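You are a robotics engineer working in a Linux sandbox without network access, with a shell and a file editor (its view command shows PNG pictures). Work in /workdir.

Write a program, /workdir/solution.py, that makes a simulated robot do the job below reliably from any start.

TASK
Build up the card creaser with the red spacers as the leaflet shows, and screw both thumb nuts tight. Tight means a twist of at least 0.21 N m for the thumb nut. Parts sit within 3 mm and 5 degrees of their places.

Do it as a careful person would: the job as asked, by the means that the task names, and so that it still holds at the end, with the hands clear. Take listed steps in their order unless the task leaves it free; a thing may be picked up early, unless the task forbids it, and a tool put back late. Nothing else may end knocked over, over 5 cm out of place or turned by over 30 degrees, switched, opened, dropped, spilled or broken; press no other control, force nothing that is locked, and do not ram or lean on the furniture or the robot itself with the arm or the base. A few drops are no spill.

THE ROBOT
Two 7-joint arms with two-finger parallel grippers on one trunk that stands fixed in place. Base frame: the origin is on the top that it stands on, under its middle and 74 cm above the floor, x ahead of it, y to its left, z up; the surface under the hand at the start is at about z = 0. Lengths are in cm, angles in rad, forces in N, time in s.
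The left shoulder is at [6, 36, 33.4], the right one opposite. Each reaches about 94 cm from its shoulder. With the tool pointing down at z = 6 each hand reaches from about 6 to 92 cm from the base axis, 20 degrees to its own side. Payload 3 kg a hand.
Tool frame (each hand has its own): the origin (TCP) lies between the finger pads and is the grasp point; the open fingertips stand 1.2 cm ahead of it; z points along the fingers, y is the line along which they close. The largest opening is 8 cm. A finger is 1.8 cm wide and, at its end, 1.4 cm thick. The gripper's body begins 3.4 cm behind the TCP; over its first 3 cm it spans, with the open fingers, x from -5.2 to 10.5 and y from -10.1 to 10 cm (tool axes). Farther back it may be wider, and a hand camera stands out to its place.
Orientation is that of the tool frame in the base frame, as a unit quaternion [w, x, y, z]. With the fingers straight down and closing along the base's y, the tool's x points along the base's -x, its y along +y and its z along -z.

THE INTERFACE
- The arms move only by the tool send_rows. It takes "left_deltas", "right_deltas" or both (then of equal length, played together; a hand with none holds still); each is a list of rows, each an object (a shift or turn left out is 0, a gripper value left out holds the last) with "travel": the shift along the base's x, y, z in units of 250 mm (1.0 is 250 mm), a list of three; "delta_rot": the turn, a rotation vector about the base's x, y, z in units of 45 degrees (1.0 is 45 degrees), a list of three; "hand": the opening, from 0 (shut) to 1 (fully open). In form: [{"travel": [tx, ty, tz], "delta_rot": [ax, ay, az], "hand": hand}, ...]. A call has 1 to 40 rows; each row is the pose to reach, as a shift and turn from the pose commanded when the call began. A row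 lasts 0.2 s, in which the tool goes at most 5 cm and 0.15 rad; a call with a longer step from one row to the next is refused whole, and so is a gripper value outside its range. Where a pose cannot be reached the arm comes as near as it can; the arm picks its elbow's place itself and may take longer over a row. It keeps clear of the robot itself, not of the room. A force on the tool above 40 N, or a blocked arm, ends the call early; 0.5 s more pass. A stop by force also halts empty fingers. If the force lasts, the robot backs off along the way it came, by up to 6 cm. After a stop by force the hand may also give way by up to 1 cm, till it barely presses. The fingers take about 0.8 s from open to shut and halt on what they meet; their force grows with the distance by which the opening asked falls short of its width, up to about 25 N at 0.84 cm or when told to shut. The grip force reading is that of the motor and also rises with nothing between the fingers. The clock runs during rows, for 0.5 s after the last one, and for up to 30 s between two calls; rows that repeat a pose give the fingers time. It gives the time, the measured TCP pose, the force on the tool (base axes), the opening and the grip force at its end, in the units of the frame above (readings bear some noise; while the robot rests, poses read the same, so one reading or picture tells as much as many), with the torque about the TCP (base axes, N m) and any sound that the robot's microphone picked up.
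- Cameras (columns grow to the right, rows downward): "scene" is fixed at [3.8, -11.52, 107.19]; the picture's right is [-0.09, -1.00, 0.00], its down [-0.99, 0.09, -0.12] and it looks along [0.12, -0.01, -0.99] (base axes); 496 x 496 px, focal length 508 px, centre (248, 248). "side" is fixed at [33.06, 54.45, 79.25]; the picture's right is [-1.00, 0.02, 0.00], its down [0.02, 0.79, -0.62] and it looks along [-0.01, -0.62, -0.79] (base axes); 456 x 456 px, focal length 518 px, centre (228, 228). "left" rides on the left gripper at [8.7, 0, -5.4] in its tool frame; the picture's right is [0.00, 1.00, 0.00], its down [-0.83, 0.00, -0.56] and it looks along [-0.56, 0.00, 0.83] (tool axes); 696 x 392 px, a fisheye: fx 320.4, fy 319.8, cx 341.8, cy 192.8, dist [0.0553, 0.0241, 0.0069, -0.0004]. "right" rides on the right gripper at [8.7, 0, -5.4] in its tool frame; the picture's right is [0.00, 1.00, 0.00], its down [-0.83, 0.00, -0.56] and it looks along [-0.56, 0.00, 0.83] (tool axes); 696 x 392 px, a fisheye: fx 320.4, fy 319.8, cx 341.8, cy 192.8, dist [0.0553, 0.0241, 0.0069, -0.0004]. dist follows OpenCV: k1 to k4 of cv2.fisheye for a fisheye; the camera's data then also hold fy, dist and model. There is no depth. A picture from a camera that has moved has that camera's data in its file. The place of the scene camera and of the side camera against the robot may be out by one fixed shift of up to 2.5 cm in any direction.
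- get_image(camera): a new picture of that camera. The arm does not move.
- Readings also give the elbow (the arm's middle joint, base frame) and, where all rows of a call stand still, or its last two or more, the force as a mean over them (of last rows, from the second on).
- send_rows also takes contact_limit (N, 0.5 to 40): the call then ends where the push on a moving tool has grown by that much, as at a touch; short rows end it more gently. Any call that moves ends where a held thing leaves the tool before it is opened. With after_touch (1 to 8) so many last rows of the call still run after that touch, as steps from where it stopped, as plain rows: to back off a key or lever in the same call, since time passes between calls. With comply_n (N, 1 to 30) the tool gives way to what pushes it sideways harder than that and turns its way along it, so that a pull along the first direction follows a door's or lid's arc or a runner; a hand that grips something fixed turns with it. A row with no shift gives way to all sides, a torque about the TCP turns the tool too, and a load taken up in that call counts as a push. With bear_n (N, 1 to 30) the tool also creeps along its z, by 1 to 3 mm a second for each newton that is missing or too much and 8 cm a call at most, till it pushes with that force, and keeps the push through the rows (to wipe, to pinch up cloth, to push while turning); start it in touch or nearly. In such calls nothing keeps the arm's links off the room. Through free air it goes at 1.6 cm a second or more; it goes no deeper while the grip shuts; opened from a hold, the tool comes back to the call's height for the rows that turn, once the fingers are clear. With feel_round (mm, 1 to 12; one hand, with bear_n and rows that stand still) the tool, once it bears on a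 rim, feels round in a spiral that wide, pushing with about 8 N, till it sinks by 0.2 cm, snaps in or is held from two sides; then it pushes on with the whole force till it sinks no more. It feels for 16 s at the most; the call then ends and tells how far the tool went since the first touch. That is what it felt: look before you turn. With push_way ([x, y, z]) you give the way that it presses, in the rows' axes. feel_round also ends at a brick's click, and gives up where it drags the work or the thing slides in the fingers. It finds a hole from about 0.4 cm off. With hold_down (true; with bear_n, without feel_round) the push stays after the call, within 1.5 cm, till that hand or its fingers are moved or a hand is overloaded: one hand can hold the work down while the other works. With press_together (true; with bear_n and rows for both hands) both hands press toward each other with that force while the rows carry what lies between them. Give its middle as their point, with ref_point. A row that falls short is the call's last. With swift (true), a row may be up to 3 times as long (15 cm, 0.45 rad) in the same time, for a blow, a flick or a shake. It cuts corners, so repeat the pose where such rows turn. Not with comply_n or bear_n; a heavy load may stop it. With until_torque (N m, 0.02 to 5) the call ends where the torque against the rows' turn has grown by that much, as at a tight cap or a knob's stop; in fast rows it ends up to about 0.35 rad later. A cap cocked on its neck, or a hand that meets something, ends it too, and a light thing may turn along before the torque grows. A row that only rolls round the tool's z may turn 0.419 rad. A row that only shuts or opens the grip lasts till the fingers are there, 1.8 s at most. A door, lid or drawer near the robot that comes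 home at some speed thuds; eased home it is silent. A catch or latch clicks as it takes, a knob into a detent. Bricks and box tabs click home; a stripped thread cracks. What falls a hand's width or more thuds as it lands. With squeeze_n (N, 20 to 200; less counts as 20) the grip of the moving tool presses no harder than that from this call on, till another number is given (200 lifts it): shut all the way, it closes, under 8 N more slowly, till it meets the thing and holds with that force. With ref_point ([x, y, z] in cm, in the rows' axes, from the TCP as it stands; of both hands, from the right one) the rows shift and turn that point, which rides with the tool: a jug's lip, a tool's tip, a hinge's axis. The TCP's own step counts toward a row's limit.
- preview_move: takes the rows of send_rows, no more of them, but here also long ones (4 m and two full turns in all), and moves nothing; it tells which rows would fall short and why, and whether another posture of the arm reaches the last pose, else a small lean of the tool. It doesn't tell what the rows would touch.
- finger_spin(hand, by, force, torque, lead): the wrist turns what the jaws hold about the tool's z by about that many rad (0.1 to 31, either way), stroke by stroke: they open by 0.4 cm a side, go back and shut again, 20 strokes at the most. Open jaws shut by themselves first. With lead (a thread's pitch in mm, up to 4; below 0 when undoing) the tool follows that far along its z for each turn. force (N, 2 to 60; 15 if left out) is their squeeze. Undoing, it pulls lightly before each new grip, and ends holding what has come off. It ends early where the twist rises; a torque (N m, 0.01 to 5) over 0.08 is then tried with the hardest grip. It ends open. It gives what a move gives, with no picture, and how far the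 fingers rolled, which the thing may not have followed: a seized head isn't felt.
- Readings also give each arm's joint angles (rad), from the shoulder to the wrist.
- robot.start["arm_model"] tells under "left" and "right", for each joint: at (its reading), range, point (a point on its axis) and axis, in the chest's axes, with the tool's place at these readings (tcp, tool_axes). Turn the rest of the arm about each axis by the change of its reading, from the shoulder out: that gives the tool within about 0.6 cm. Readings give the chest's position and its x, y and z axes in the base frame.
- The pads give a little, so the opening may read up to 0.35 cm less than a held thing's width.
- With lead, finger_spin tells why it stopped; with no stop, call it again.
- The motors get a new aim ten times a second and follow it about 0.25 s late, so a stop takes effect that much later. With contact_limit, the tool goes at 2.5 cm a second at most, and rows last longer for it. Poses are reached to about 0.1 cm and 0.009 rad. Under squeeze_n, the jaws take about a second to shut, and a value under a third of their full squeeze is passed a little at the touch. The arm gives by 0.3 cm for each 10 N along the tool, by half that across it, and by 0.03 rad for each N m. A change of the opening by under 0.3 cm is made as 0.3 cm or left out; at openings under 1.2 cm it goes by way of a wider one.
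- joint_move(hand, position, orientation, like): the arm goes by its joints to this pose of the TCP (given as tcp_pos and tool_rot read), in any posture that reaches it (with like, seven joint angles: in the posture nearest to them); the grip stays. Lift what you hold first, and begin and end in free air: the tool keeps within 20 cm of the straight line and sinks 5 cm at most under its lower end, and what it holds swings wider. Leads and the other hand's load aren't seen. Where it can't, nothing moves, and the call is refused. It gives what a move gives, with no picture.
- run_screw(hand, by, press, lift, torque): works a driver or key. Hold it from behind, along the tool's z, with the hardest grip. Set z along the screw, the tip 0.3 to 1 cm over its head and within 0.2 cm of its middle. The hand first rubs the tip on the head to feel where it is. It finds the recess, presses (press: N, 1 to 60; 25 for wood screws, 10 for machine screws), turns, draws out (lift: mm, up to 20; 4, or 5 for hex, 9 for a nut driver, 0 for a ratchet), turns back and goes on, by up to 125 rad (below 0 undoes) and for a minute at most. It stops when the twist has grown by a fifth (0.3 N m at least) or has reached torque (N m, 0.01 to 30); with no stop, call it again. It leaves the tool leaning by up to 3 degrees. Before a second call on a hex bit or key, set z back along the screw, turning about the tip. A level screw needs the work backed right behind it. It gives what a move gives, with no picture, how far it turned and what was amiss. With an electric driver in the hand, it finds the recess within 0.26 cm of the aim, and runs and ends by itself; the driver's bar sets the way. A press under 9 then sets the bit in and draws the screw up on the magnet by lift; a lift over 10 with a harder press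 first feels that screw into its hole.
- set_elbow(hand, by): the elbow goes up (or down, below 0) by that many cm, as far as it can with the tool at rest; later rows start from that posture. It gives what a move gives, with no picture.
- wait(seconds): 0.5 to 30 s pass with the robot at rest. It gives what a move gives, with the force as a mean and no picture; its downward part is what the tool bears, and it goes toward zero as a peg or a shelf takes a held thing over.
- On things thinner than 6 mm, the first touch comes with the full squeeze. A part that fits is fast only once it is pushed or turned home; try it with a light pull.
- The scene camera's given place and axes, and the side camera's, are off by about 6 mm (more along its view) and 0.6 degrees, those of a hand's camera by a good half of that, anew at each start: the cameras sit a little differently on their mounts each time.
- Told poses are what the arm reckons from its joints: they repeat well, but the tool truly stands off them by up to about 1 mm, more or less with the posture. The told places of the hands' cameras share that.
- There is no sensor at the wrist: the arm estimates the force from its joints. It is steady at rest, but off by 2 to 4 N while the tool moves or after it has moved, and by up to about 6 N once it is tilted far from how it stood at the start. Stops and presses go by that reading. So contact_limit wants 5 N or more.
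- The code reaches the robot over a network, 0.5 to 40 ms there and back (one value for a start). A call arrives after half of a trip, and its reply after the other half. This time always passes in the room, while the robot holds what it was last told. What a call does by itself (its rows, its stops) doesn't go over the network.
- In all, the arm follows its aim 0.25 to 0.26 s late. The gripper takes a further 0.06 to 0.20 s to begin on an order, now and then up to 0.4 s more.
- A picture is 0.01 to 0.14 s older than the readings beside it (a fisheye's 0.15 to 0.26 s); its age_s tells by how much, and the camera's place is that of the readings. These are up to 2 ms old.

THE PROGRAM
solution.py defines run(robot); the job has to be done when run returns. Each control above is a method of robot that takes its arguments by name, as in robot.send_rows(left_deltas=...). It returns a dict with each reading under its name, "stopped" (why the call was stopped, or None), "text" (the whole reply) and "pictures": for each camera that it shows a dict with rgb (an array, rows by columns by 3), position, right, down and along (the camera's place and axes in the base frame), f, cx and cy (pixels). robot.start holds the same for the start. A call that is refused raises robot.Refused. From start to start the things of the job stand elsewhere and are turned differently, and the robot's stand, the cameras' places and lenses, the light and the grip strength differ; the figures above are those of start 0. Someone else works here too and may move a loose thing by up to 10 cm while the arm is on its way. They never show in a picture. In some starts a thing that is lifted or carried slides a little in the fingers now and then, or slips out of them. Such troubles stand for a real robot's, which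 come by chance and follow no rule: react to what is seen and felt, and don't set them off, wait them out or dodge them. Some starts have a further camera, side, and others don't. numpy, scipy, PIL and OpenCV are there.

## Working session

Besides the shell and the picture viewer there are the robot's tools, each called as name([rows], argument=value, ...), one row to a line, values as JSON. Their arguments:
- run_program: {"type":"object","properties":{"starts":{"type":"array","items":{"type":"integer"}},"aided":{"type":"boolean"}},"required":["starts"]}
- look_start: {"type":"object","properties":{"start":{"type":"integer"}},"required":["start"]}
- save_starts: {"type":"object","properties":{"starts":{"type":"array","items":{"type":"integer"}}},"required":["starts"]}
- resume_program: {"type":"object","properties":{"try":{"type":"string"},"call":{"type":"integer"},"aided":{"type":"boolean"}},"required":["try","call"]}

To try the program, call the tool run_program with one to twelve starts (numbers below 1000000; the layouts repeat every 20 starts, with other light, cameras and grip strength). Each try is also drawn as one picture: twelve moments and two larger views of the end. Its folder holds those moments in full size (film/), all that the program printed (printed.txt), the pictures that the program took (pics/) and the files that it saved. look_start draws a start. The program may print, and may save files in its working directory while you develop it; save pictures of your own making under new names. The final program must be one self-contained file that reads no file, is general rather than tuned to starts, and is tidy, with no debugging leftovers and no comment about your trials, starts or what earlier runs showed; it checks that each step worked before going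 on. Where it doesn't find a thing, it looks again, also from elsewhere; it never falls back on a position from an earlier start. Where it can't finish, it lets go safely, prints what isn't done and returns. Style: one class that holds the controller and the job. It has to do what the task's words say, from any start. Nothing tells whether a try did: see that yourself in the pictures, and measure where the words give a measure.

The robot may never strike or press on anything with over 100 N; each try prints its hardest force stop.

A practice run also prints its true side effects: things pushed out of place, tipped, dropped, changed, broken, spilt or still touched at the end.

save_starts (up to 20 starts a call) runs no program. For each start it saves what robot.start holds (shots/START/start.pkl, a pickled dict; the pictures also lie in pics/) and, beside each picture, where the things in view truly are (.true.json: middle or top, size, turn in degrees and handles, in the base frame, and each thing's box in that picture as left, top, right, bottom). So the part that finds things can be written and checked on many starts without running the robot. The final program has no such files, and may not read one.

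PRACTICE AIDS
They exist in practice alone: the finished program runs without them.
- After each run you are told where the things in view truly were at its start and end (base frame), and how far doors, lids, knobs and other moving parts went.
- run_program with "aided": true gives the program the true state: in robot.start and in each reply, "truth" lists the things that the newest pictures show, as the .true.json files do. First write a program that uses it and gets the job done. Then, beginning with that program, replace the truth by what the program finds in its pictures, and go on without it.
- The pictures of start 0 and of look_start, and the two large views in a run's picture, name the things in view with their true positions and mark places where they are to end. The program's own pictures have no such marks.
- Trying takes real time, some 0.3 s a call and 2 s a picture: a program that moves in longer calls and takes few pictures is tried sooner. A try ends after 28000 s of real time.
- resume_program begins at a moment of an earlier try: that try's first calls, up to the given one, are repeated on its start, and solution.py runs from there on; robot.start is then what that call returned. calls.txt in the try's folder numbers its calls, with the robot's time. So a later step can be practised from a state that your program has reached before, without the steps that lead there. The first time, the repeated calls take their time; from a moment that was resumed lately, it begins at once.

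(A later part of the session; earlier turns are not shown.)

```bash
cd /workdir; cat solution.py | sed -n 520,1000p
```

```text
            radius, z = np.hypot(points[..., 0], points[..., 1]), np.abs(points[..., 2])
            radii, levels = np.transpose(PROFILES[outline.kind])
            inner = np.interp(z, levels[:2], radii[:2])
            outer = np.interp(z, levels[:1:-1], radii[:1:-1])
            free = ~np.any((z < levels[1] - 0.01) & (radius > inner + 0.01) & (radius < outer - 0.01), 1)
            edges, counts = edges[free], counts[free]
        return edges, counts

    def match_edges(self, view, outline, centre, axes, reach):
        """Seeks the picture's edge across each visible point of an outline, within some pixels."""
        edges, counts = self.visible_edges(outline, (self.eye(view)[0] - centre) @ axes)
        pixels = self.project(view, edges[:, :3] @ axes.T + centre)
        along = self.project(view, (edges[:, :3] + 0.01 * edges[:, 3:6]) @ axes.T + centre) - pixels
        along /= np.linalg.norm(along, axis=1, keepdims=True) + 1e-12
        across = along[:, ::-1] * [-1, 1]
        offsets = np.arange(-round(2 * reach) - 4, round(2 * reach) + 5) / 2
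        lines = pixels[:, None] + across[:, None] * offsets[:, None]
        profile = sum(self.sample(view.image, lines + along[:, None] * k) for k in (-1, 0, 1)) / 3
        contrast = np.linalg.norm(profile[:, 4:] - profile[:, :-4], axis=2)
        before, middle, after = contrast[:, :-4], contrast[:, 2:-2], contrast[:, 4:]
        worth = np.where((middle >= before) & (middle >= after), middle, 0) / (1 + (offsets[4:-4] / reach) ** 2)
        best = np.arange(len(pixels)), worth.argmax(1)
        bend = np.minimum(before[best] - 2 * middle[best] + after[best], -1e-6)
        shift = offsets[4:-4][best[1]] + np.clip(0.5 * (before[best] - after[best]) / bend, -0.5, 0.5)
        framed = self.inside(view, pixels, reach + 2)
        found = framed & (worth[best] > EDGE_CONTRAST)
        return Record(points=edges[found, :3], pixels=(pixels + across * shift[:, None])[found], across=across[found],
                      weight=(counts * np.minimum(1, middle[best] / (3 * EDGE_CONTRAST)))[found],
                      agreement=counts ** 2 @ (found & (np.abs(shift) < 1)) / (counts ** 2 @ np.maximum(framed, 0.5)))

    def fit(self, views, part, freedom, reaches=(5, 3, 2), frame=np.eye(3), calibrate=False):
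        """Moves a part until its outline lies on the pictures' edges, and gives the agreement in each picture.

        freedom tells how far it may shift along and turn about the axes of a frame. With calibrate the
        cameras' mounts are fitted along with it.
        """
        outline = self.outline(part.kind)
        spread = np.r_[freedom, calibrate * np.tile([0.4] * 3 + [0.007] * 3, 2)]
        free = spread > 0

        def placed(unknowns):
            values = np.zeros(len(spread))
            values[free] = unknowns * spread[free]
            if calibrate:
                self.mounts = dict(zip(SIDE, values[6:].reshape(2, 6)))
            return part.centre + frame @ values[:3], self.turn(frame @ values[3:6], 1.0) @ part.axes

        def misfit(unknowns, matches):
            centre, axes = placed(unknowns)
            errors = [0.3 * unknowns]
            for view, match in zip(views, matches):
                offsets = self.project(view, match.points @ axes.T + centre) - match.pixels
                errors.append(match.weight * np.sum(offsets * match.across, 1))
            return np.concatenate(errors)

        unknowns = np.zeros(free.sum())
        for reach in reaches:
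            matches = [self.match_edges(view, outline, *placed(unknowns), reach) for view in views]
            unknowns = least_squares(misfit, unknowns, args=(matches,), loss="cauchy", f_scale=reach / 5, max_nfev=8).x
        centre, axes = placed(unknowns)
        agreement = [self.match_edges(view, outline, centre, axes, 2).agreement for view in views]
        return Record(kind=part.kind, centre=centre, axes=axes, agreement=np.array(agreement))

    def colour_share(self, view, part):
        """How well a part has its colour in a picture, on its upper face or else at its middle."""
        shape = KINDS[part.kind]
        face = self.ring_edges(np.sign(part.axes[2, 2]) * shape.height / 2 * UP, 0.75 * shape.radius, count=16)[:, :3]
        points = part.centre + np.array([face, face * [0.4, 0.4, 0]]) @ part.axes.T
        colours = self.sample(view.image, self.project(view, points))
        return self.likeness(colours, "grey" if shape.colour == "steel" else shape.colour).mean(1).max()

    def merit(self, view, part):
        """How well a picture bears a part out, by its outline and its colour."""
        agreement = self.match_edges(view, self.outline(part.kind), part.centre, part.axes, 2).agreement
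        return agreement * min(1, self.colour_share(view, part) / 0.6)

    def seek(self, view, part, freedom, shifts, frame=np.eye(3)):
        """The best fit of a part in one picture, from several first guesses."""
        guesses = [Record(kind=part.kind, centre=part.centre + frame @ shift, axes=part.axes) for shift in shifts]
        fits = [self.fit([view], guess, freedom, (7, 4, 2), frame) for guess in guesses]
        best = max(fits, key=lambda fit: fit.agreement[0])
        best.merit = self.merit(view, best)
        return best

    @staticmethod
    def upright(part):
        return abs(part.axes[2, 2]) > 0.995

    @classmethod
    def levelled(cls, axes):
        """Axes that nearly stand on an end, set plumb."""
        return cls.turn(np.cross(axes[:, 2], UP * np.sign(axes[2, 2])), 1.0) @ axes

    @classmethod
    def bearing(cls, part):
        """The heading of the bridge's length, or that in which a round part leans."""
        if part.kind == "bridge":
            return cls.heading(part.axes[:, 0])
        return 0.0 if cls.upright(part) else cls.heading(part.axes[:, 2])

    def floor(self, points):
        """The height of what lies under points: the table or the base's plate."""
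        if self.base is None:
            return np.zeros(points.shape[:-1])
        local = (points[..., :2] - self.base.centre[:2]) @ self.base.axes[:2, :2]
        return PLATE[2] * np.all(np.abs(local) < PLATE[:2], axis=-1)

    def plan_view(self, view, colour, height):
        """A picture's likeness to a colour as seen from above at a height, and which cells the picture covers."""
        pixels = self.project(view, np.dstack([GRID, self.floor(GRID) + height]))
        image = self.likeness(view.image, colour)
        if colour == "green" and self.base is not None:
            corners = np.array([[x, y, z] for x in (1, -1) for y in (1, -1) for z in (0.5, -0.5)])
            for size in (PLATE + 0.1, [1.4, SCREW.y + 1.3, PLATE[2]]):
                box = self.project(view, corners * size @ self.base.axes.T + self.base.centre)
                cv2.fillConvexPoly(image, cv2.convexHull(np.int32(box)), 0)
        return self.sample(image, pixels), self.inside(view, pixels)

    @staticmethod
    def stencil(half_length, half_width, yaw, bore=None):
        """Weights that answer to a rectangle, or to a ring with a bore, against what lies round it."""
        span = np.arange(-int(np.hypot(half_length, half_width) / CELL) - 4, 0.5) * CELL
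        x, y = np.meshgrid(*[np.r_[span, -span[-2::-1]]] * 2, indexing="ij")
        if bore is None:
            beyond = np.maximum(abs(x * np.cos(yaw) + y * np.sin(yaw)) - half_length,
                                abs(y * np.cos(yaw) - x * np.sin(yaw)) - half_width)
        else:
            beyond = np.hypot(x, y) - half_length
        body, hole = beyond < -0.1, np.hypot(x, y) < (bore or 0) - 0.1
        body &= np.hypot(x, y) >= (bore or 0)
        border = (beyond > 0.1) & (beyond < 0.6)
        share = 0.35 if hole.any() else 0
        return body / body.sum() - (1 - share) * border / border.sum() - share * hole / max(1, hole.sum())

    def peaks(self, views, colour, height, stencils, threshold):
        """Where a stencil answers in two pictures at once: place and stencil's number, the most widely seen first."""
        plans = [self.plan_view(view, colour, height) for view in views]
        scores, support = [], []
        for stencil in stencils:
            answers = np.sort([cv2.filter2D(plan, -1, stencil) * covered for plan, covered in plans], 0)
            scores.append(answers[-2:].mean(0))
            support.append(scores[-1] + 3 * answers[(len(views) - 1) // 2:].mean(0))
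        best, support = np.max(scores, 0), np.max(support, 0)
        cells = zip(*np.nonzero((best > threshold) & (best == cv2.dilate(best, np.ones((11, 11))))))
        return [(GRID[cell], np.argmax([score[cell] for score in scores]))
                for cell in sorted(cells, key=lambda cell: -support[cell])]

    def find_leaflet(self, views):
        """The middle and the heading of the leaflet's foot: a long straight step from table to paper."""
        plans = [self.plan_view(view, "steel", 0) for view in views]
        step = np.r_[-np.ones(4), 0, np.ones(4)][:, None] / 4
        rises = [np.clip(cv2.filter2D(plan, -1, step), -0.1, 0.15) * covered for plan, covered in plans]
        rise = (np.sum(rises, 0) / np.maximum(2, np.sum([covered for _, covered in plans], 0))).astype(np.float32)
        span = np.arange(-LEAFLET.half_width, LEAFLET.half_width, CELL)
        best = Record(score=0.03, foot=None)
        for yaw in np.radians(np.arange(-30, 30.1, 1)):
            line = np.zeros((len(span) + 1, len(span) + 1), np.float32)
            cells = np.rint(np.outer([-np.sin(yaw), np.cos(yaw)], span) / CELL).astype(int) + len(span) // 2
            np.add.at(line, tuple(cells), 1 / len(span))
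            scores = cv2.filter2D(rise, -1, line, borderType=cv2.BORDER_CONSTANT)
            scores[GRID[..., 0] < self.base.centre[0] + 2 * PLATE[0]] = 0
            if scores.max() > best.score:
                foot = GRID[np.unravel_index(scores.argmax(), scores.shape)]
                best = Record(score=scores.max(), foot=np.r_[foot, 0], axes=self.turn(UP, yaw))
        return None if best.foot is None else best

    def on_open_table(self, point):
        """Whether a loose part could lie here: in the work area, not in the robot, a shaft or the leaflet."""
        trunk = self.trunk_balls()
        depth, along, _ = (point - self.leaflet.foot) @ self.leaflet.axes
        return (np.linalg.norm(point - self.base.centre) < WORK_RADIUS
                and np.min(np.linalg.norm(trunk[:, :3] - point, axis=1) - trunk[:, 3]) > 0
                and min(np.linalg.norm((point - self.shaft(side))[:2]) for side in (0, 1)) > 2
                and depth < (-0.8 if abs(along) < LEAFLET.half_width + 3 else 7))

    def candidates(self, views, kind, lying=False, propped=False):
        """Parts of a kind that the pictures suggest, each with how well its outline and colour bear it out."""
        shape = KINDS[kind]
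        yaws = np.arange(12) * np.pi / 12
        if lying:
            middle, level, freedom = shape.radius, 1.5 * shape.radius, [0.3, 0.3, 0, 0, 0, 0.2]
            stencils = [self.stencil(shape.height / 2 + 0.15, shape.radius, yaw) for yaw in yaws]
        elif kind == "bridge":
            middle, level, freedom = shape.height / 2, shape.height, [0.3, 0.3, 0, 0, 0, 0.2]
            stencils = [self.stencil(shape.reach, shape.radius, yaw) for yaw in yaws]
        else:
            middle, level, freedom = shape.height / 2, shape.height, [0.3, 0.3, 0, 0, 0, 0]
            stencils = [self.stencil(shape.rim, shape.rim, 0, shape.bore)]
        threshold, doubt = STEEL_DOUBTS if shape.colour == "steel" else COLOUR_DOUBTS
        if propped:
            level, freedom, threshold = level + 0.6, ANY_POSE, 0.6 * threshold
        found = []
        for place, number in self.peaks(views, shape.colour, level, stencils, threshold):
            centre = np.r_[place, self.floor(place) + middle]
            if len(found) < (12 if propped else 24) and self.on_open_table(centre):
                headings = self.turn(UP, yaws[number] + np.arange(3 if lying else 1) * np.pi / 3)
                guesses = [Record(kind=kind, centre=centre, axes=axes)
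                           for axes in headings @ self.turn([0, 1, 0], lying * np.pi / 2)]
                part = self.settle(views, self.propped_poses(guesses[0]) if propped else guesses, freedom)
                part.rank -= doubt * propped
                found.append(part)
        return [part for part in found if self.part_balls(part)[:, 2].min() > 0 and self.on_open_table(part.centre)]

    def settle(self, views, guesses, freedom):
        """The best fit from some guesses. One that is neither bad nor good is shifted and turned while that helps."""
        part, gain = self.best_of(views, guesses, freedom), 1
        while gain > 0.02 and 0.3 < part.rank < 0.7:
            changes = [((x, y, 0), 0) for x, y in [(0.6, 0), (-0.6, 0), (0, 0.6), (0, -0.6)]] + [(0, 1.0), (0, -1.0)]
            guesses = [Record(kind=part.kind, centre=part.centre + shift, axes=self.turn(UP, yaw) @ part.axes)
                       for shift, yaw in changes]
            rival = self.best_of(views, guesses, freedom)
            gain = rival.rank - part.rank
            part = rival if gain > 0 else part
        if self.upright(part):
            part.axes = self.levelled(part.axes)
        return part

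    def best_of(self, views, guesses, freedom):
        """The best fit from some guesses, with its merit in the best two pictures and its rank in most of them."""
        seeing = [view for view in views if self.inside(view, self.project(view, guesses[0].centre), 8)]
        fits = [self.fit(seeing, guess, freedom, (2.5 * KINDS[guess.kind].radius, 3, 2)) for guess in guesses]
        for part in fits:
            merits = sorted([0] * len(views) + [self.merit(view, part) for view in seeing])
            part.merit, part.rank = np.mean(merits[-2:]), np.mean(merits[-2 * len(views) // 3:] + merits[-2:])
        return max(fits, key=lambda part: part.rank)

    def propped_poses(self, part):
        """How a part might rest that lies on top of another thing, or leans on it from any side."""
        poses = [Record(kind=part.kind, centre=part.centre + 1.5 * UP, axes=part.axes)]
        for angle in np.arange(6) * np.pi / 3:
            leant = Record(kind=part.kind, centre=part.centre * [1, 1, 0],
                           axes=self.turn([np.cos(angle), np.sin(angle), 0], 1.2 / KINDS[part.kind].reach) @ part.axes)
            leant.centre[2] = 0.45 - self.part_balls(leant)[:, 2].min()
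            poses.append(leant)
        return poses

    def shaft(self, side):
        """The foot of the shaft at the yellow dot (0) or at the black dot (1)."""
        return self.base.centre + self.base.axes @ [0, SHAFT_Y * (1 - 2 * side), PLATE[2] / 2]

    # ---------------------------------------------------------------- planning

    @staticmethod
    def part_balls(part):
        """Small balls that line a part's skin."""
        shape = KINDS[part.kind]
        if part.kind == "bridge":
            rim = [(x, y) for x in np.linspace(-1, 1, 12) * (shape.reach - 0.4) for y in (-1.1, 0, 1.1)]
        else:
            angles = np.linspace(0, 2 * np.pi, int(8 * shape.radius), endpoint=False)
            rim = (shape.radius - 0.4) * np.c_[np.cos(angles), np.sin(angles)]
        levels = np.linspace(1, -1, int(shape.height / 1.1) + 1) * (shape.height / 2 - 0.4)
        points = np.array([(x, y, z) for x, y in rim for z in levels]) @ part.axes.T + part.centre
        return np.c_[points, np.full(len(points), 0.5)]

    def room_balls(self, without=None, finished=False):
        """Balls that cover the leaflet, the walls, the loose parts and the creaser, as it is or when finished."""
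        if self.leaflet is None:
            return np.zeros((0, 4))
        sheet = [(LEAFLET.lean * z + 0.5, y, z) for z in np.linspace(0.5, LEAFLET.height, 12)
                 for y in np.linspace(-1, 1, 19) * LEAFLET.half_width]
        plate = [(x, y, 0.3) for x in np.linspace(-1, 1, 10) * (PLATE[0] - 0.4)
                 for y in np.linspace(-1, 1, 15) * (PLATE[1] - 0.4)]
        plate += [(x, side * y, -0.4) for side in (1, -1) for x in (-0.8, 0, 0.8) for y in (8.0, 8.7, 9.4)]
        shafts = [self.shaft(side) + z * UP for side in (0, 1) for z in np.arange(SHAFT_TIP - PLATE[2] - 0.7, 0, -0.8)]
        walls = [self.leaflet.foot + [WALL.behind + WALL.radius, 0, 20],
                 self.base.centre + [0, -WALL.right - WALL.radius, 20]]
        groups = [(sheet @ self.leaflet.axes.T + self.leaflet.foot, 1.3), (np.array(walls), WALL.radius),
                  (plate @ self.base.axes.T + self.base.centre, 0.5), (np.array(shafts), 0.8)]
        parts = [part for part in self.parts if part is not without]
        parts += [seat for seat in self.seats if seat.filled or finished]
        return np.vstack([np.c_[points, np.full(len(points), radius)] for points, radius in groups]
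                         + [self.part_balls(part) for part in parts])

    def load_boxes(self, hand):
        """What a hand holds, as a box in its tool frame."""
        if self.held is None or self.held.hand != hand:
            return []
        balls = self.part_balls(self.held)
        return [np.c_[balls[:, :3].min(0) - 0.5, balls[:, :3].max(0) + 0.5].ravel()]

    def lay_out_seats(self):
        """Lists the places of all parts on the shafts, in the leaflet's order."""
        height = 0.0
        for kinds in STEPS:
            for side, kind in enumerate(kinds):
                sides = (side,) if len(kinds) == 2 else (0, 1)
                foot = np.mean([self.shaft(k) for k in sides], 0) + height * UP
                self.seats.append(Record(kind=kind, sides=sides, centre=foot + KINDS[kind].height / 2 * UP,
                                         axes=self.base.axes @ self.turn(UP, np.pi / 2), filled=False))
            height += KINDS[kinds[0]].height

    def fitting_axes(self, hand):
        """The tool over a shaft: its jaws close across the row of shafts, its camera is on the arm's own side."""
        yaw = self.heading(self.base.axes[:, 0])
        return self.tool_axes((yaw + np.pi / 2) % np.pi - np.pi / 2 - SIDE[hand] * np.pi / 2)

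    def serves(self, hand, side):
        """Whether a hand can work on a shaft with room to spare."""
        places = self.shaft(side) * [1, 1, 0] + np.outer([SHAFT_TIP - 3, SHAFT_TIP + 6.5], UP)
        joints, reached = self.inverse(hand, places, np.array([self.fitting_axes(hand)] * 2))
        low, high = np.transpose(self.arms[hand]["range"])
        return reached.all() and np.minimum(joints - low, high - joints).min() > 0.1

    def fitters(self, sides=(0, 1)):
        """The hands that serve all of the given shafts."""
        return [hand for hand in SIDE if all((hand, side) in self.aims for side in sides)]

    @classmethod
    def least_height(cls, tilt):
        """How low the TCP may go with fingertips and gripper clear of the table."""
        return max(PAD.ahead * np.cos(tilt) + PAD.half_width * abs(np.sin(tilt)) + 0.15,
                   0.5 - (CORNERS @ cls.tool_axes(0, tilt)[2]).min())

    @staticmethod
    def level_tilt(axes):
        """The tool's tilt at which a part stands on an end, given the part's axes in the tool frame."""
        return np.arctan(-axes[0, 2] / axes[2, 2])

    @staticmethod
    def width(kind, axes):
        """A part's width between the jaws, given its axes in the tool frame."""
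        return KINDS[kind].height if abs(axes[1, 2]) > 0.7 else 2 * KINDS[kind].radius

    @staticmethod
    def stance(kind, up):
        """How a part rests whose axis has this upward share."""
        return LYING if abs(up) < 0.995 else UPSIDE_DOWN if kind == "nut" and up < 0 else STANDING

    @classmethod
    def best_rest(cls, kind, axes):
        """The best stance that the tool can give a part with these axes in the tool frame, and its tilt for that."""
        if abs(axes[1, 2]) > 0.7:
            return LYING, 0.0
        quarters = np.arange(-4, 5) * np.pi / 2
        tilts = np.arctan2(axes[0, 2], -axes[2, 2]) + quarters
        return min((cls.stance(kind, np.cos(quarter)), tilt) for quarter, tilt in zip(quarters, tilts)
                   if RELEASE_TILTS[0] - SAFE_LEAN < tilt < RELEASE_TILTS[-1] + SAFE_LEAN)

    def fallen_choices(self, part, tilts):
        """Ways to take a part that lies or leans, across its axis or from end to end."""
        shape = KINDS[part.kind]
        choices = []
        for quarter, tilt in product(range(0, 4, 2 if shape.height < shape.radius else 1), tilts):
            yaw = self.bearing(part) + quarter * np.pi / 2
            axes = self.tool_axes(yaw, tilt).T @ part.axes
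            if part.kind == "bridge":
                holds = [part.centre + shift * part.axes[:, 0] for shift in BRIDGE_HOLDS]
            elif quarter % 2:
                holds = [part.centre] if abs(axes[1, 2]) > 0.95 else []
            else:
                holds = [part.centre - np.sign(axes[2, 2]) * max(0, shape.height / 2 - 1.1) * part.axes[:, 2]]
            choices += [(hold + lift * UP, yaw, tilt) for hold in holds for lift in (0.1, 0.35, 0.6, 0.85)
                        if hold[2] + lift > self.least_height(tilt)]
        return choices

    @classmethod
    def bite(cls, shape, shift, height, tilt):
        """How much of a standing part's side the pads cover, with the TCP at a height and shifted off its middle."""
        side = (np.outer(np.arange(0.01, shape.height, 0.02) - height, UP) - [shift, 0, 0]) @ cls.tool_axes(0, tilt)
        return 0.02 * np.sum((np.abs(side[:, 0]) < PAD.half_width) & (side[:, 2] < PAD.ahead))

    def grip_choices(self, part, search):
        """Ways to take a part, as low as the table allows: for each the TCP, the tool's yaw and its tilt."""
        if not self.upright(part):
            return self.fallen_choices(part, search.tilts)
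        shape = KINDS[part.kind]
        yaws, shifts = np.linspace(0, 2 * np.pi, search.headings, endpoint=False), search.shifts
        if part.kind == "bridge":
            yaws, shifts = self.bearing(part) + np.array([0, np.pi]), [0] if search is FROM_ABOVE else BRIDGE_HOLDS
        foot = part.centre - shape.height / 2 * UP
        choices = []
        for tilt, shift, lift in product(search.tilts, shifts, search.lifts):
            height = lift + max(self.least_height(tilt), shape.grip)
            off = 0 if part.kind == "bridge" else shift - np.sign(shift) * search.pinch
            if self.bite(shape, off, height, tilt) > (WHEEL_BITE if part.kind == "wheel" else LEAST_BITE):
                choices += [(foot + [shift * np.cos(yaw), shift * np.sin(yaw), height], yaw, tilt) for yaw in yaws]
        return choices

    def workable(self, hand, choices, width, balls, swing=0.0, aside=0.0, skew=0.0, least=(0, 0)):
        """Those of the choices that a hand reaches without touching anything, the best first.

        With aside or skew the jaws open wider and stand off to one side or askew: closing draws the part into line.
        """
        places, yaws, tilts = map(np.array, zip(*choices))
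        axes = self.tool_axes(yaws + skew, tilts)
        shift = aside * (WIDEST - JAW_PLAY - width) / 2
        places, opening = places + shift * axes[:, :, 1], WIDEST if skew else width + JAW_PLAY + 2 * abs(shift)
        backs = places - APPROACH * axes[:, :, 2]
        guards, for_arm = self.obstacles(hand, balls[:0], self.parked[self.other(hand)])
        things = np.vstack([balls, self.trunk_balls()])
        near = [group[np.linalg.norm(group[:, :3] - places.mean(0), axis=1) - group[:, 3] < 24]
                for group in (things, guards)]
        keep, gaps = np.arange(len(places)), np.full((len(places), 2), np.inf)
        for share, k in product((0, 0.25, 0.6, 1), (1, 0)):
            stops = places[keep] + share * (backs - places)[keep]
            gaps[keep, k] = np.minimum(gaps[keep, k], self.hand_gap(stops, axes[keep], opening, near[k]))
            keep = np.flatnonzero((gaps > least).all(1))
            if not len(keep):
                return []
        low, reached_low = self.inverse(hand, places[keep], axes[keep], swing)
        high, reached_high = self.inverse(hand, backs[keep], axes[keep], start=low)
        for_arm = np.vstack([for_arm, balls[balls[:, 2] + balls[:, 3] > 3]])
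        arm_gaps = np.minimum(self.arm_gap(hand, low, for_arm), self.arm_gap(hand, high, for_arm))
        spare = np.minimum(gaps[keep].min(1), arm_gaps)
        slack = np.abs(np.array([low, high])[..., None] - self.arms[hand]["range"]).min((0, 2, 3))
        off_middle = np.linalg.norm(places[keep, :2] - np.median(places[:, :2], 0), axis=1)
        scores = (np.minimum(spare, 1.5) + 4 * np.minimum(spare, 0) + 3 * np.minimum(slack, 0.3)
                  - 0.8 * np.abs(tilts[keep]) - 0.08 * np.abs(high[:, 6] + 0.6) - 0.1 * off_middle
                  - 0.5 * (places[keep, 2] - places[:, 2].min()) - 0.5 * abs(aside) - abs(skew))
        ways = [Record(hand=hand, place=places[k], axes=axes[k], yaw=yaws[k], tilt=tilts[k], skew=skew, width=width,
                       opening=opening, joints=high[n], gap=spare[n], guard=gaps[k, 1], score=scores[n])
                for n, k in enumerate(keep) if arm_gaps[n] > least[0] and reached_low[n] and reached_high[n]]
        return sorted(ways, key=lambda way: -way.score)

    def grips(self, part, hands, search=FROM_ABOVE, finished=False, bettering=True):
        """Workable grips on a part, the best first: those that end in a better stance, or else the others."""
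        balls = self.room_balls(without=part, finished=finished)
        stance, shape = self.stance(part.kind, part.axes[2, 2]), KINDS[part.kind]
        if (not bettering and shape.height < shape.radius) or (any(search.skews) and part.kind != "bridge"):
            return []
        by_width = {}
        for choice in self.grip_choices(part, search):
            axes = self.tool_axes(*choice[1:]).T @ part.axes
            if bettering == (stance == STANDING or self.best_rest(part.kind, axes)[0] < stance):
                by_width.setdefault(self.width(part.kind, axes), []).append(choice)
        grips = [grip for hand, width, *manner in product(hands, by_width, search.swings, search.asides, search.skews)
                 for grip in self.workable(hand, by_width[width], width, balls, *manner, search.least)]
        return sorted((grip for grip in grips if not self.like_turned_down(grip)), key=lambda grip: -grip.score)

    def like_turned_down(self, grip):
        """Whether this grip failed before, or two others by the same arm in the same lean."""
        alike = [bad for bad in self.turned_down
                 if grip.hand == bad.hand and np.linalg.norm(grip.place - bad.place) < 1.5
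                 and abs(grip.tilt - bad.tilt) < 0.1 and abs(grip.joints[2] - bad.joints[2]) < 0.2]
        return len(alike) > 1 or any(np.abs(grip.axes - bad.axes).max() < 0.4 for bad in alike)

    def ready(self, part, finished=False):
        """Whether a part stands where a hand that serves both shafts can take it from straight above."""
        return self.stance(part.kind, part.axes[2, 2]) == STANDING and bool(
            self.grips(part, self.fitters(), finished=finished))

    def granted(self, grip):
        """Whether the robot, which guards its own body, lets a hand get to a grip in some posture."""
        if grip.guard > 1:
            return True
        self.make_way_for(grip.hand)
        text = self.preview(grip.hand, self.rows(grip.hand, grip.place, grip.axes, step=400, roll=4))
        return "every row is in reach" in text or "another posture" in text

    def awkward_grip(self, part, finished=False):
        """The best grip by either hand, sought ever more widely until one leaves ample room."""
        best = None
        for searches in (WIDER_SEARCHES, LAST_SEARCHES):
            for bettering, search in product((True, False), searches):
                if best is None or (best.gap < AMPLE_GAP and searches is WIDER_SEARCHES):
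                    grips = self.grips(part, SIDE, search, finished, bettering)[:60]
                    better = [grip for grip in grips if best is None or grip.score > best.score]
                    best = next(filter(self.granted, better), best)
        return best

    def release(self):
        """How to let go of the held part so that it settles most gently in the best stance that it can be given."""
        held, shape = self.held, KINDS[self.held.kind]
        stance, rest = self.best_rest(held.kind, held.axes)
        balls = self.part_balls(held)[:, :3]
        ways = []
        for tilt in RELEASE_TILTS[np.abs(RELEASE_TILTS - rest) < SAFE_LEAN]:
            axes = self.tool_axes(0, tilt)
            height = max(0.4 - (balls @ axes[2]).min(), self.least_height(tilt))
            ways.append((height + axes[2] @ held.centre + abs(tilt - rest), tilt, height, axes @ held.centre))
        _, tilt, height, offset = min(ways, key=lambda way: way[0])
        axes = self.tool_axes(0, rest) @ held.axes
        if stance != LYING:
            axes = self.levelled(axes)
        return Record(tilt=tilt, height=height, offset=offset * [1, 1, 0], axes=axes,
                      middle=shape.radius if stance == LYING else shape.height / 2)

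    def open_spot(self):
        """A way to put the held part on a free spot where it is easy to take, and the part as it will rest there."""
        held, release = self.held, self.release()
```

```bash
cd /workdir; cat solution.py | sed -n 1000,1484p
```

```text
        held, release = self.held, self.release()
        balls = self.room_balls()
        solid = np.vstack([balls, self.trunk_balls()])
        solid = solid[solid[:, 2] - solid[:, 3] < 12]
        spots = self.base.centre[:2] + np.mgrid[-10:24:2, -44:45:2].reshape(2, -1).T
        room = (np.linalg.norm(spots[:, None] - solid[:, :2], axis=2) - solid[:, 3]).min(1) - KINDS[held.kind].reach
        stretch = {hand: np.abs(np.linalg.norm(spots - self.parked[hand][1, :2], axis=1) - 52) for hand in SIDE}
        stretch = np.maximum(np.min([stretch[hand] for hand in self.fitters()], 0), stretch[held.hand])
        worth = (np.minimum(room, 4.5) - 0.3 * np.maximum(stretch - 14, 0)
                 - 0.02 * np.linalg.norm(spots - self.pose(held.hand)[0][:2], axis=1))
        makeshifts = []
        for spot in [spots[k] for k in np.argsort(-worth) if room[k] > 2][:80:2]:
            choices = [(np.r_[spot, release.height] - self.turn(UP, yaw) @ release.offset, yaw, release.tilt)
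                       for yaw in np.arange(12) * np.pi / 6]
            ways = self.workable(held.hand, choices, held.width, balls)
            for way in [way for way in ways if not self.like_turned_down(way)][:4]:
                moved = Record(kind=held.kind, centre=np.r_[spot, release.middle],
                               axes=self.turn(UP, way.yaw) @ release.axes)
                if way.gap > AMPLE_GAP and self.handy(moved):
                    return way, moved
                makeshifts.append((way, moved))
        if not makeshifts:
            self.turned_down = []
            raise Setback(f"there is no free spot for the {held.kind}")
        return max(makeshifts, key=lambda makeshift: makeshift[0].gap)

    def handy(self, part):
        """Whether a part is ready to be fitted or, if it does not stand as it should, is easy to turn."""
        if self.stance(part.kind, part.axes[2, 2]) == STANDING:
            return self.ready(part, finished=True)
        return any(grip.gap > AMPLE_GAP for grip in self.grips(part, SIDE, WIDER_SEARCHES[0]))

    # ---------------------------------------------------------------- taking stock

    def look_round(self, posts):
        """Pictures from those of the posts that each hand can get to."""
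        views = []
        for hand in sorted(SIDE, key=lambda hand: SIDE[hand] * self.pose(hand)[0][1]):
            self.make_way_for(hand)
            for post in posts:
                try:
                    self.take_post(hand, post)
                except Setback:
                    continue
                views.append(self.look(hand))
        return views

    def find_base(self, views):
        """The creaser's base with the yellow dot on its +y side. The cameras' mounts are fitted along with it."""
        yaws = np.arange(20) * np.pi / 20
        stencils = [self.stencil(*PLATE[:2], yaw) for yaw in yaws]
        for place, number in self.peaks(views, "green", PLATE[2], stencils, 0.3)[:2]:
            for yaw in (yaws[number], yaws[number] - np.pi):
                guess = Record(kind="base", centre=np.r_[place, PLATE[2] / 2], axes=self.turn(UP, yaw))
                base = self.fit(views, guess, [1, 1, 0, 0, 0, 0.1], (12, 8, 5, 3, 2), calibrate=True)
                dot = base.centre + base.axes @ [DOT.x, SHAFT_Y, PLATE[2] / 2]
                yellow = [self.likeness(self.sample(view.image, self.project(view, dot[None, None])), "yellow").item()
                          for view in views]
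                if sorted(yellow)[-2] > 0.5 and np.sort(base.agreement)[-2] > 0.5:
                    return base
        return None

    def take_aim(self, views):
        """Looks at the base from close by, to fit the mounts and to learn where each hand has each shaft."""
        views, sights = list(views), {}
        for hand in sorted(SIDE, key=lambda hand: SIDE[hand] * self.pose(hand)[0][1]):
            self.make_way_for(hand)
            axes = self.fitting_axes(hand)
            stops = [(side, self.shaft(side) * [1, 1, 0] + (SHAFT_TIP + above) * UP, axes)
                     for side in (0, 1) if self.serves(hand, side) for above in (12, 3.8)]
            for turned in self.turn(UP, np.radians([-90, 0, 90])) @ axes:
                places = self.base.centre * [1, 1, 0] + (SHAFT_TIP + 5.5) * UP + VIEW_SHIFTS @ turned[:, :2].T
                reached = self.inverse(hand, places, np.array([turned] * len(places)))[1]
                stops += [(None, place, turned) for place in places[reached][:1]]
            for side, place, axes in stops:
                try:
                    self.travel(hand, place, axes)
                except Setback:
                    continue
                views.append(self.look(hand))
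                if side is not None and place[2] < SHAFT_TIP + 4:
                    sights[hand, side] = views[-1]
        self.base = self.fit(views, self.base, [1, 1, 0, 0, 0, 0.1], (24, 16, 10, 6, 4, 2, 2), calibrate=True)
        fits = {key: self.fit([view], self.base, [0.1, 0.1, 0.1, 0, 0, 0], (3, 2)) for key, view in sights.items()}
        self.aims = {key: fit.centre - self.base.centre for key, fit in fits.items() if fit.agreement[0] > 0.3}
        if not self.fitters():
            raise Setback("no hand has a good view of both shafts")
        self.lay_out_seats()

    def wanted(self, kind):
        """How many loose parts of a kind there should be."""
        if kind == "short spacer":
            return 2
        return sum(seat.kind == kind and not seat.filled for seat in self.seats)

    def count(self, kind):
        return sum(part.kind == kind for part in self.parts)

    def missing(self):
        return {kind for kind in KINDS if kind != "short spacer" and self.count(kind) < self.wanted(kind)}

    def overlap(self, part, other):
        """Whether two parts would have to take up the same room."""
        balls = self.part_balls(part)[:, :3]
        for local in ((np.vstack([balls, part.centre]) - other.centre) @ other.axes):
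            shape = KINDS[other.kind]
            aside = np.hypot(max(0, abs(local[0]) - shape.reach + shape.radius), local[1])
            if aside < shape.radius - 0.2 and abs(local[2]) < shape.height / 2 - 0.1:
                return True
        return np.linalg.norm(part.centre - other.centre) < 0.9

    def take_in(self, candidates):
        """Keeps the best candidates that are wanted and do not overlap.

        One that still stands where it stood counts more, and one at a place where nothing could be taken less.
        """
        for part in candidates:
            letdowns = sum(np.linalg.norm(part.centre - place) < 0.6 for place in self.phantoms)
            stayed = any(old.kind == part.kind and np.linalg.norm(part.centre - old.centre) < 0.4
                         and self.upright(old) and self.upright(part) for old in self.parts)
            part.rank += -0.1 * letdowns if letdowns else 0.1 * stayed
        self.parts = []
        for part in sorted(candidates, key=lambda part: -part.rank):
            known = self.parts + [seat for seat in self.seats if seat.filled]
            if (part.merit > LEAST_MERIT and self.count(part.kind) < self.wanted(part.kind)
                    and not any(self.overlap(part, other) for other in known)):
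                self.parts.append(part)

    def survey(self):
        """Finds the base, the leaflet and all loose parts, looking from further posts if any is missing."""
        views, fallen = [], {self.last_kind}
        for posts in (LOOKOUTS, MORE_LOOKOUTS):
            views += self.look_round(posts)
            if len(views) < 2:
                continue
            if not self.seats:
                self.base = self.find_base(views)
                self.leaflet = self.base and self.find_leaflet(views)
                if self.leaflet is None:
                    continue
                self.take_aim(views)
                self.leaflet = self.find_leaflet(views) or self.leaflet
            self.take_in([part for kind, lying, propped in product(KINDS, (False, True), (False, True))
                          if self.wanted(kind) and (kind in fallen or not (lying or propped))
                          and not (lying and kind == "bridge")
                          for part in self.candidates(views, kind, lying, propped)])
            unsure = {part.kind for part in self.parts if part.rank < SURE_RANK and not self.upright(part)}
            if not self.missing() and not unsure and self.setbacks < 2:
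                return
            fallen |= self.missing() | unsure
        if not self.seats:
            raise Setback("the base or the leaflet is not to be seen")

    # ---------------------------------------------------------------- handling parts

    def approach(self, way):
        """Takes the tool to where it looks at a grip from, or sets a part down from."""
        self.make_way_for(way.hand)
        try:
            self.travel(way.hand, way.place - APPROACH * way.axes[:, 2], way.axes, way.joints)
        except Setback:
            self.turned_down.append(way)
            raise

    def lower(self, way, place, axes):
        """Feels its way from there to the table, if the robot agrees, and returns how far it fell short."""
        if "every row is in reach" not in self.preview(way.hand, self.rows(way.hand, place, axes, step=0.4)):
            self.turned_down.append(way)
            raise Setback(f"the {way.hand} hand cannot get down to {np.round(place)}")
        for _ in range(2):
            self.move(way.hand, place, axes, step=0.4, contact_limit=8)
            short = np.linalg.norm(self.pose(way.hand)[0] - place)
            if short < 0.25:
                break
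        return short

    def back_off(self, hand):
        place, axes = self.commanded[hand]
        self.move(hand, place - APPROACH * axes[:, 2], step=1.5)

    def check_hold(self):
        """Makes sure that the jaws still stand at the width of the part that they took."""
        if abs(self.opening(self.held.hand) - self.held.width) > WIDTH_SLACK:
            raise self.loss()

    def take(self, part, grip):
        """Closes the jaws on a part and notes how it sits between them."""
        hand, self.last_kind = grip.hand, part.kind
        loose = 0 if self.upright(part) else 0.1
        turns = [loose, loose, 0.1 if part.kind == "bridge" else loose]
        self.set_jaws(hand, grip.opening)
        self.approach(grip)
        far = self.look(hand)
        shifts = [(x, y, 0) for x in (0, 0.5, -0.5) for y in (0, 0.5, -0.5)]
        seen = self.seek(far, part, [0.3, 0.3, loose * (abs(part.axes[2, 2]) > 0.1), *turns], shifts)
        if seen.merit < CLOSE_MERIT:
            self.in_doubt = True
            self.turned_down.append(grip)
            self.phantoms.append(part.centre)
            raise Setback(f"the {part.kind} is no longer where it was")
        turn = self.turn(UP, (self.bearing(seen) - self.bearing(part) + np.pi / 2) % np.pi - np.pi / 2)
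        short = self.lower(grip, seen.centre + turn @ (grip.place - part.centre), turn @ grip.axes)
        self.in_doubt = True
        near = self.look(hand)
        seen = self.fit([far, near], seen, [0.2, 0.2, 0.1, *turns], (6, 3, 2))
        agreement = max(seen.agreement[1], self.fit([near], seen, [0.2, 0.2, 0.2, *turns], (6, 3, 2)).agreement[0])
        if short > 0.25 or agreement < 0.4:
            self.turned_down.append(grip)
            self.back_off(hand)
            raise Setback(f"the {part.kind} is not between the fingers")
        self.set_jaws(hand, 0)
        view = self.look(hand)
        if abs(self.opening(hand) - grip.width) > WIDTH_SLACK:
            self.turned_down.append(grip)
            self.set_jaws(hand, grip.opening)
            self.back_off(hand)
            raise Setback(f"the jaws did not close on the {part.kind}")
        place, axes = self.pose(hand)
        turn = self.turn(UP, grip.skew)
        seen.centre, seen.axes = place + axes @ ((turn @ (seen.centre - place)) @ axes * [1, 0, 1]), turn @ seen.axes
        gripped = self.fit([view], seen, [0.1, 0.1, loose, *turns], (6, 3, 2))
        self.held = Record(kind=part.kind, hand=hand, centre=((seen.centre + gripped.centre) / 2 - place) @ axes,
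                           axes=axes.T @ gripped.axes, width=grip.width, agreement=gripped.agreement[0])
        self.parts = [other for other in self.parts if other is not part]
        self.in_doubt = False

    def inspect_hold(self):
        """Looks whether the held part has slid in the fingers, and notes where it is now."""
        held = self.held
        view = self.look(held.hand)
        self.check_hold()
        place, axes = self.pose(held.hand)
        expected = Record(kind=held.kind, centre=place + axes @ held.centre, axes=axes @ held.axes)
        seen = self.fit([view], expected, [0, 0.05, 0.2, 0, 0.1, 0], (6, 3, 2), axes)
        slide = (seen.centre - expected.centre) @ axes
        if (np.linalg.norm(slide) > 0.2 or abs(slide[2]) > 0.08 or np.abs(seen.axes - expected.axes).max() > 0.025
                or seen.agreement[0] < 0.8 * held.agreement):
            shifts = [(x, 0, z) for x in (0, 0.35, -0.35) for z in (0, 0.3, 0.6, 0.9, -0.3)]
            seen = self.seek(view, expected, IN_PADS, shifts, axes)
            held.centre, held.axes = (seen.centre - place) @ axes, axes.T @ seen.axes

    def let_go(self):
        held, self.held = self.held, None
        self.set_jaws(held.hand, held.width + JAW_PLAY)

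    def set_down(self):
        """Puts the held part on a free spot and looks where it has come to rest."""
        self.inspect_hold()
        way, moved = self.open_spot()
        self.approach(way)
        self.lower(way, way.place, way.axes)
        self.check_hold()
        self.let_go()
        self.parts.append(moved)
        self.back_off(way.hand)
        shifts = [(x, y, 0) for x in np.linspace(-1.8, 1.8, 7) for y in (0, 0.6, -0.6)]
        turning = 0.1 * (moved.kind == "bridge" or not self.upright(moved))
        seen = self.seek(self.look(way.hand), moved, [0.3, 0.3, 0, 0, 0, turning], shifts, self.turn(UP, way.yaw))
        if seen.merit < CLOSE_MERIT:
            self.in_doubt = True
            raise Setback(f"the {moved.kind} is not where it was put")
        moved.centre, moved.axes = seen.centre, seen.axes

    def bring_out(self, part, grip):
        """Moves a part that lies awkwardly to an open spot, and turns it toward standing as it should."""
        self.take(part, grip)
        self.back_off(grip.hand)
        self.set_down()

    def clear_tight_spots(self):
        """Brings out the parts that the growing stacks would shut in, and those that the robot barely gets at."""
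        for part in list(self.parts):
            if (part.kind == "short spacer" or len(self.turned_down) > 2 or self.over(part, self.next_seat())
                    or self.ready(part, finished=True)):
                continue
            later = self.awkward_grip(part, finished=True)
            if later is None or later.gap < AMPLE_GAP:
                now = self.awkward_grip(part)
                if now is not None and (later is None or later.guard <= later.gap or now.gap > later.gap + 0.05):
                    self.bring_out(part, now)

    def fetch(self, seat):
        """Takes hold of a part for a seat from straight above, bringing one out or turning it first if need be."""
        for _ in range(4):
            parts = [part for part in self.parts if part.kind == seat.kind]
            parts = [part for part in parts if self.over(part, seat)] or parts
            ways = [(part, grip) for part in parts if self.stance(part.kind, part.axes[2, 2]) == STANDING
                    for grip in self.grips(part, self.fitters(seat.sides))[:1]]
            if ways:
                part, grip = max(ways, key=lambda way: min(way[1].gap, 0.8)
                                 - 0.05 * np.linalg.norm(way[0].centre - seat.centre))
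                self.take(part, grip)
                return part
            ways = [(part, grip) for part in parts for grip in [self.awkward_grip(part)] if grip is not None]
            if not ways:
                self.turned_down, self.in_doubt = [], True
                self.phantoms += [part.centre for part in parts]
                raise Setback(f"no hand gets at a {seat.kind}" if parts else f"no {seat.kind} is to be seen")
            self.bring_out(*max(ways, key=lambda way: way[1].score))
        raise Setback(f"no {seat.kind} can be taken from above")

    @staticmethod
    def over(part, seat):
        return np.linalg.norm((part.centre - seat.centre)[:2]) < 0.6

    # ---------------------------------------------------------------- building

    def seated_pose(self, seat):
        """The tool's pose with the held part on its seat."""
        held = self.held
        axes = self.fitting_axes(held.hand)
        axes = self.levelled(axes @ held.axes) @ held.axes.T
        if seat.kind == "bridge":
            skew = self.heading(seat.axes[:, 0]) - self.heading(axes @ held.axes[:, 0])
            axes = self.turn(UP, (skew + np.pi / 2) % np.pi - np.pi / 2) @ axes
        return seat.centre + self.aim(held.hand, seat) - axes @ held.centre, axes

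    def aim(self, hand, seat):
        return np.mean([self.aims[hand, side] for side in seat.sides], 0)

    def start_thread(self, hand):
        """Turns the held nut a little while bearing on the stud, and tells by a light pull whether it has caught."""
        rows = [{"delta_rot": [0, 0, -k / 8]} for k in range(1, 9)]
        self.call("send_rows", **{hand + "_deltas": rows}, bear_n=4)
        self.commanded[hand] = self.pose(hand)
        return self.move(hand, self.pose(hand)[0] + 0.6 * UP, step=0.06, contact_limit=7) is not None

    def thread_on(self, seat):
        """Lowers the held part onto its shaft as far as the gripper can follow, trying round about if it is blocked."""
        hand = self.held.hand
        foot = seat.centre[2] - KINDS[seat.kind].height / 2
        place, axes = self.seated_pose(seat)
        self.travel(hand, place + (SHAFT_TIP + 2 - foot) * UP, axes)
        for nudge in NUDGES:
            self.inspect_hold()
            if abs(self.level_tilt(self.held.axes)) > (0.04 if seat.kind == "nut" else 0.15):
                raise Setback(f"the {seat.kind} has turned in the fingers")
            place, axes = self.seated_pose(seat)
            place = place + axes[:, :2] @ nudge
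            self.swing_to(hand, self.joints(hand), place + (SHAFT_TIP + 1 - foot) * UP, axes)
            lowest = SHAFT_TIP + 0.5 + HAND_BOXES[0, 5] + 7 * abs(axes[2, 0])
            self.move(hand, np.r_[place[:2], max(place[2], lowest)], step=0.13, contact_limit=FITTING_PUSH)
            self.check_hold()
            reached = foot + self.pose(hand)[0][2] - place[2]
            slid_on = reached < max(foot + 0.35, SHAFT_SHOULDER - 0.5)
            if slid_on if seat.kind != "nut" else not slid_on and self.start_thread(hand):
                return
            self.move(hand, place + (SHAFT_TIP + 1.5 - foot) * UP, step=0.5, contact_limit=15)
            if slid_on:
                self.held.axes = self.held.axes * [1, -1, -1]
                raise Setback("the nut slides over the thread, so it is upside down")
        raise Setback(f"the {seat.kind} does not go on its shaft")

    def rise(self, hand):
        """Takes the tool straight up, clear of the shafts."""
        place = self.commanded[hand][0]
        self.move(hand, np.r_[place[:2], max(place[2], SHAFT_TIP + 5)], step=1.5)

    def inspect_seat(self, hand, seat):
        """Looks at a seat from two sides, and gives the part that is on it or is stuck above it, if there is one."""
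        expected = seat.centre + self.aim(hand, seat)
        self.make_way_for(hand)
        views = []
        for axes in self.turn(UP, SIDE[hand] * np.radians([0, -90, 90])) @ self.fitting_axes(hand):
            if len(views) < 2:
                with suppress(Refusal):
                    self.travel(hand, expected * [1, 1, 0] + (SHAFT_TIP + 5) * UP, axes)
                    views.append(self.look(hand))
        if not views:
            raise Setback(f"the seat of the {seat.kind} cannot be looked at")
        foot = seat.centre[2] - KINDS[seat.kind].height / 2
        guesses = [Record(kind=seat.kind, centre=expected + lift * UP, axes=seat.axes)
                   for lift in (0, 0.4, SHAFT_SHOULDER - foot, SHAFT_TIP - foot) if lift >= 0]
        fits = [self.fit(views, guess, [0.1, 0.1, 0.2, 0, 0, 0], (6, 3, 2)) for guess in guesses]
        for part in fits:
            part.merit = np.mean([self.merit(view, part) for view in views])
            part.seated = abs(part.centre[2] - expected[2]) < 0.4
        best = max(fits, key=lambda part: part.merit + 0.1 * part.seated)
        return best if best.merit > SEAT_MERIT else None

    def lean_on_nut(self, hand, seat):
        """Turns a nut in slow strokes that are long enough for the pads to slide over its ribs."""
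        place = seat.centre + self.aim(hand, seat) + (KINDS["nut"].grip - KINDS["nut"].height / 2) * UP
        for start in (0.6, 0.45, 0.3):
            axes = self.turn(UP, start) @ self.fitting_axes(hand)
            self.move(hand, place, axes)
            self.set_jaws(hand, 0)
            self.move(hand, place, self.turn(UP, -THREAD.stroke) @ axes, roll=0.05, contact_limit=20)
            self.set_jaws(hand, 2 * KINDS["nut"].radius + JAW_PLAY)

    def tighten(self, hand, seat):
        """Runs a nut down to the end of its thread, leans on it, and makes sure that it then takes the twist."""
        rolled, leant = 0.0, False
        for _ in range(9):
            reply = self.call("finger_spin", hand=hand, by=float(np.clip(THREAD.roll - rolled, 3, 18)),
                              lead=THREAD.pitch_mm, torque=THREAD.twist, force=THREAD.squeeze)
            self.commanded[hand] = self.pose(hand)
            rolled += reply.get("fingers rolled", 0)
            stiff = "twist" in (reply["stopped"] or "")
            if stiff and leant:
                return
            if stiff or rolled > THREAD.roll - 1:
                self.lean_on_nut(hand, seat)
                leant = True
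        raise Setback("the nut does not get tight")

    def fill(self, seat):
        """Puts a part on its seat and makes sure that it is there."""
        part = self.fetch(seat)
        hand = self.held.hand
        if not (seat.kind == "nut" and self.over(part, seat) and self.start_thread(hand)):
            self.back_off(hand)
            self.thread_on(seat)
        self.in_doubt = True
        try:
            if seat.kind == "nut":
                self.held = None
                self.tighten(hand, seat)
        finally:
            self.held = None
            self.set_jaws(hand, max(self.opening(hand), 2 * KINDS[seat.kind].radius + JAW_PLAY))
            self.rise(hand)
        part = self.inspect_seat(hand, seat)
        if part is None or not part.seated:
            raise Setback(f"the {seat.kind} is not on its seat")
        seat.filled, self.in_doubt = True, False

    def next_seat(self):
        return next((seat for seat in self.seats if not seat.filled), None)

    def take_stock(self):
        """Finds out how things stand, at the start and after a setback: on the table, and on the next seat."""
        started = bool(self.seats)
        self.park()
        self.survey()
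        seat = self.next_seat()
        if started and seat is not None and seat.kind in self.missing():
            part = self.inspect_seat(self.fitters(seat.sides)[0], seat)
            if part is not None and part.seated and seat.kind != "nut":
                seat.filled = True
            elif part is not None:
                self.parts.append(part)
        self.in_doubt = False
        self.clear_tight_spots()

    def recover(self):
        """Frees the hand after a setback: a part that is still held is stood on the table."""
        if self.held is not None:
            self.set_down()

    def withdraw(self):
        """Leaves the hands empty and clear. A part without a free spot is lowered where it is and let go."""
        try:
            self.recover()
        except Setback:
            if self.held is not None:
                hand = self.held.hand
                with suppress(Setback):
                    self.move(hand, self.pose(hand)[0] * [1, 1, 0], step=0.5, contact_limit=8)
                    self.let_go()
                    self.back_off(hand)
        with suppress(Setback):
            self.park()

    def build(self):
        while self.setbacks < TRIES and not (self.seats and self.seats[-1].filled):
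            try:
                self.recover()
                if self.in_doubt:
                    self.take_stock()
                self.fill(self.next_seat())
                self.setbacks = 0
            except Setback as setback:
                print(f"Setback: {setback}.")
                self.setbacks += 1
        self.withdraw()
        undone = [seat.kind for seat in self.seats if not seat.filled]
        if undone or not self.seats:
            print("Not done:", ", ".join(undone) or "anything")
        else:
            print("The creaser is built and both nuts are tight.")


def run(robot):
    CreaserBuilder(robot).build()
```

```bash
cd /workdir; ls runs/047_start201; ls runs/047_start201/pics | tail -80 | tr '\n' ' '; echo; sed -n 590,700p runs/047_start201/calls.txt | cut -c1-170
```

```text
calls.txt
film
film.png
pics
printed.txt
solution.py
661_right.json 661_right.png 667_left.json 667_left.png 670_left.json 670_left.png 674_left.json 674_left.png 682_right.json 682_right.png 688_right.json 688_right.png 691_right.json 691_right.png 694_right.json 694_right.png 699_left.json 699_left.png 702_left.json 702_left.png 705_left.json 705_left.png 709_left.json 709_left.png 712_left.json 712_left.png 716_left.json 716_left.png 722_right.json 722_right.png 725_right.json 725_right.png 729_right.json 729_right.png 736_left.json 736_left.png 740_left.json 740_left.png 743_left.json 743_left.png 746_left.json 746_left.png 753_left.json 753_left.png 761_right.json 761_right.png 765_right.json 765_right.png 768_right.json 768_right.png 774_right.json 774_right.png 782_right.json 782_right.png 785_right.json 785_right.png 791_right.json 791_right.png 795_right.json 795_right.png 798_right.json 798_right.png 804_right.json 804_right.png 831_right.json 831_right.png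 834_right.json 834_right.png 841_left.json 841_left.png 845_left.json 845_left.png 848_left.json 848_left.png 853_left.json 853_left.png 880_left.json 880_left.png 883_left.json 883_left.png 
590 835.9 s joint_move
591 837.7 s joint_move
592 838.8 s wait
593 838.8 s get_image
594 842.7 s joint_move
595 843.7 s wait
596 843.8 s get_image
597 846.9 s joint_move
598 848.0 s wait
599 848.0 s get_image
600 853.1 s joint_move
601 854.2 s wait
602 854.2 s get_image
603 856.2 s joint_move
604 857.2 s wait
605 857.3 s get_image
606 860.7 s joint_move
607 864.0 s joint_move
608 865.1 s wait
609 865.1 s get_image
610 870.0 s joint_move
611 871.6 s joint_move
612 873.4 s joint_move
613 875.0 s joint_move
614 876.1 s wait
615 876.1 s get_image
616 878.1 s joint_move
617 879.2 s wait
618 879.2 s get_image
619 882.6 s joint_move
620 886.0 s joint_move
621 887.0 s wait
622 887.0 s get_image
623 895.3 s send_rows
624 900.1 s joint_move
625 902.8 s joint_move
626 905.3 s joint_move
627 906.4 s joint_move
628 907.4 s wait
629 907.5 s get_image
630 908.6 s joint_move
631 911.1 s joint_move
632 913.0 s joint_move
633 914.8 s joint_move
634 915.9 s wait
635 915.9 s get_image
636 920.5 s joint_move
637 921.5 s wait
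638 921.6 s get_image
639 924.8 s joint_move
640 925.8 s wait
641 925.8 s get_image
642 927.9 s joint_move
643 930.0 s joint_move
644 931.8 s joint_move
645 932.8 s wait
646 932.9 s get_image
647 936.8 s joint_move
648 937.8 s wait
649 937.8 s get_image
650 941.0 s joint_move
651 942.0 s wait
652 942.1 s get_image
653 947.3 s joint_move
654 948.3 s wait
655 948.3 s get_image
656 950.3 s joint_move
657 951.4 s wait
658 951.4 s get_image
659 954.9 s joint_move
660 958.2 s joint_move
661 959.2 s wait
662 959.2 s get_image
663 964.1 s joint_move
664 965.9 s joint_move
665 967.6 s joint_move
666 969.3 s joint_move
667 970.4 s wait
668 970.4 s get_image
669 972.4 s joint_move
670 973.5 s wait
671 973.5 s get_image
672 976.9 s joint_move
673 980.2 s joint_move
674 981.3 s wait
675 981.3 s get_image
676 989.7 s send_rows
677 994.6 s joint_move
678 996.2 s joint_move
679 997.8 s joint_move
680 998.8 s wait
681 998.8 s get_image
682 999.0 s preview_move
683 1003.2 s send_rows
684 1004.2 s wait
685 1004.3 s get_image
686 1005.5 s send_rows
687 1006.5 s wait
688 1006.5 s get_image
689 1008.1 s send_rows
690 1009.2 s wait
691 1009.2 s get_image
692 1010.8 s joint_move
693 1010.9 s preview_move
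694 1015.0 s send_rows
695 1016.0 s send_rows
696 1017.5 s send_rows
697 1018.5 s wait
698 1018.6 s get_image
699 1019.7 s send_rows
700 1021.4 s joint_move
```

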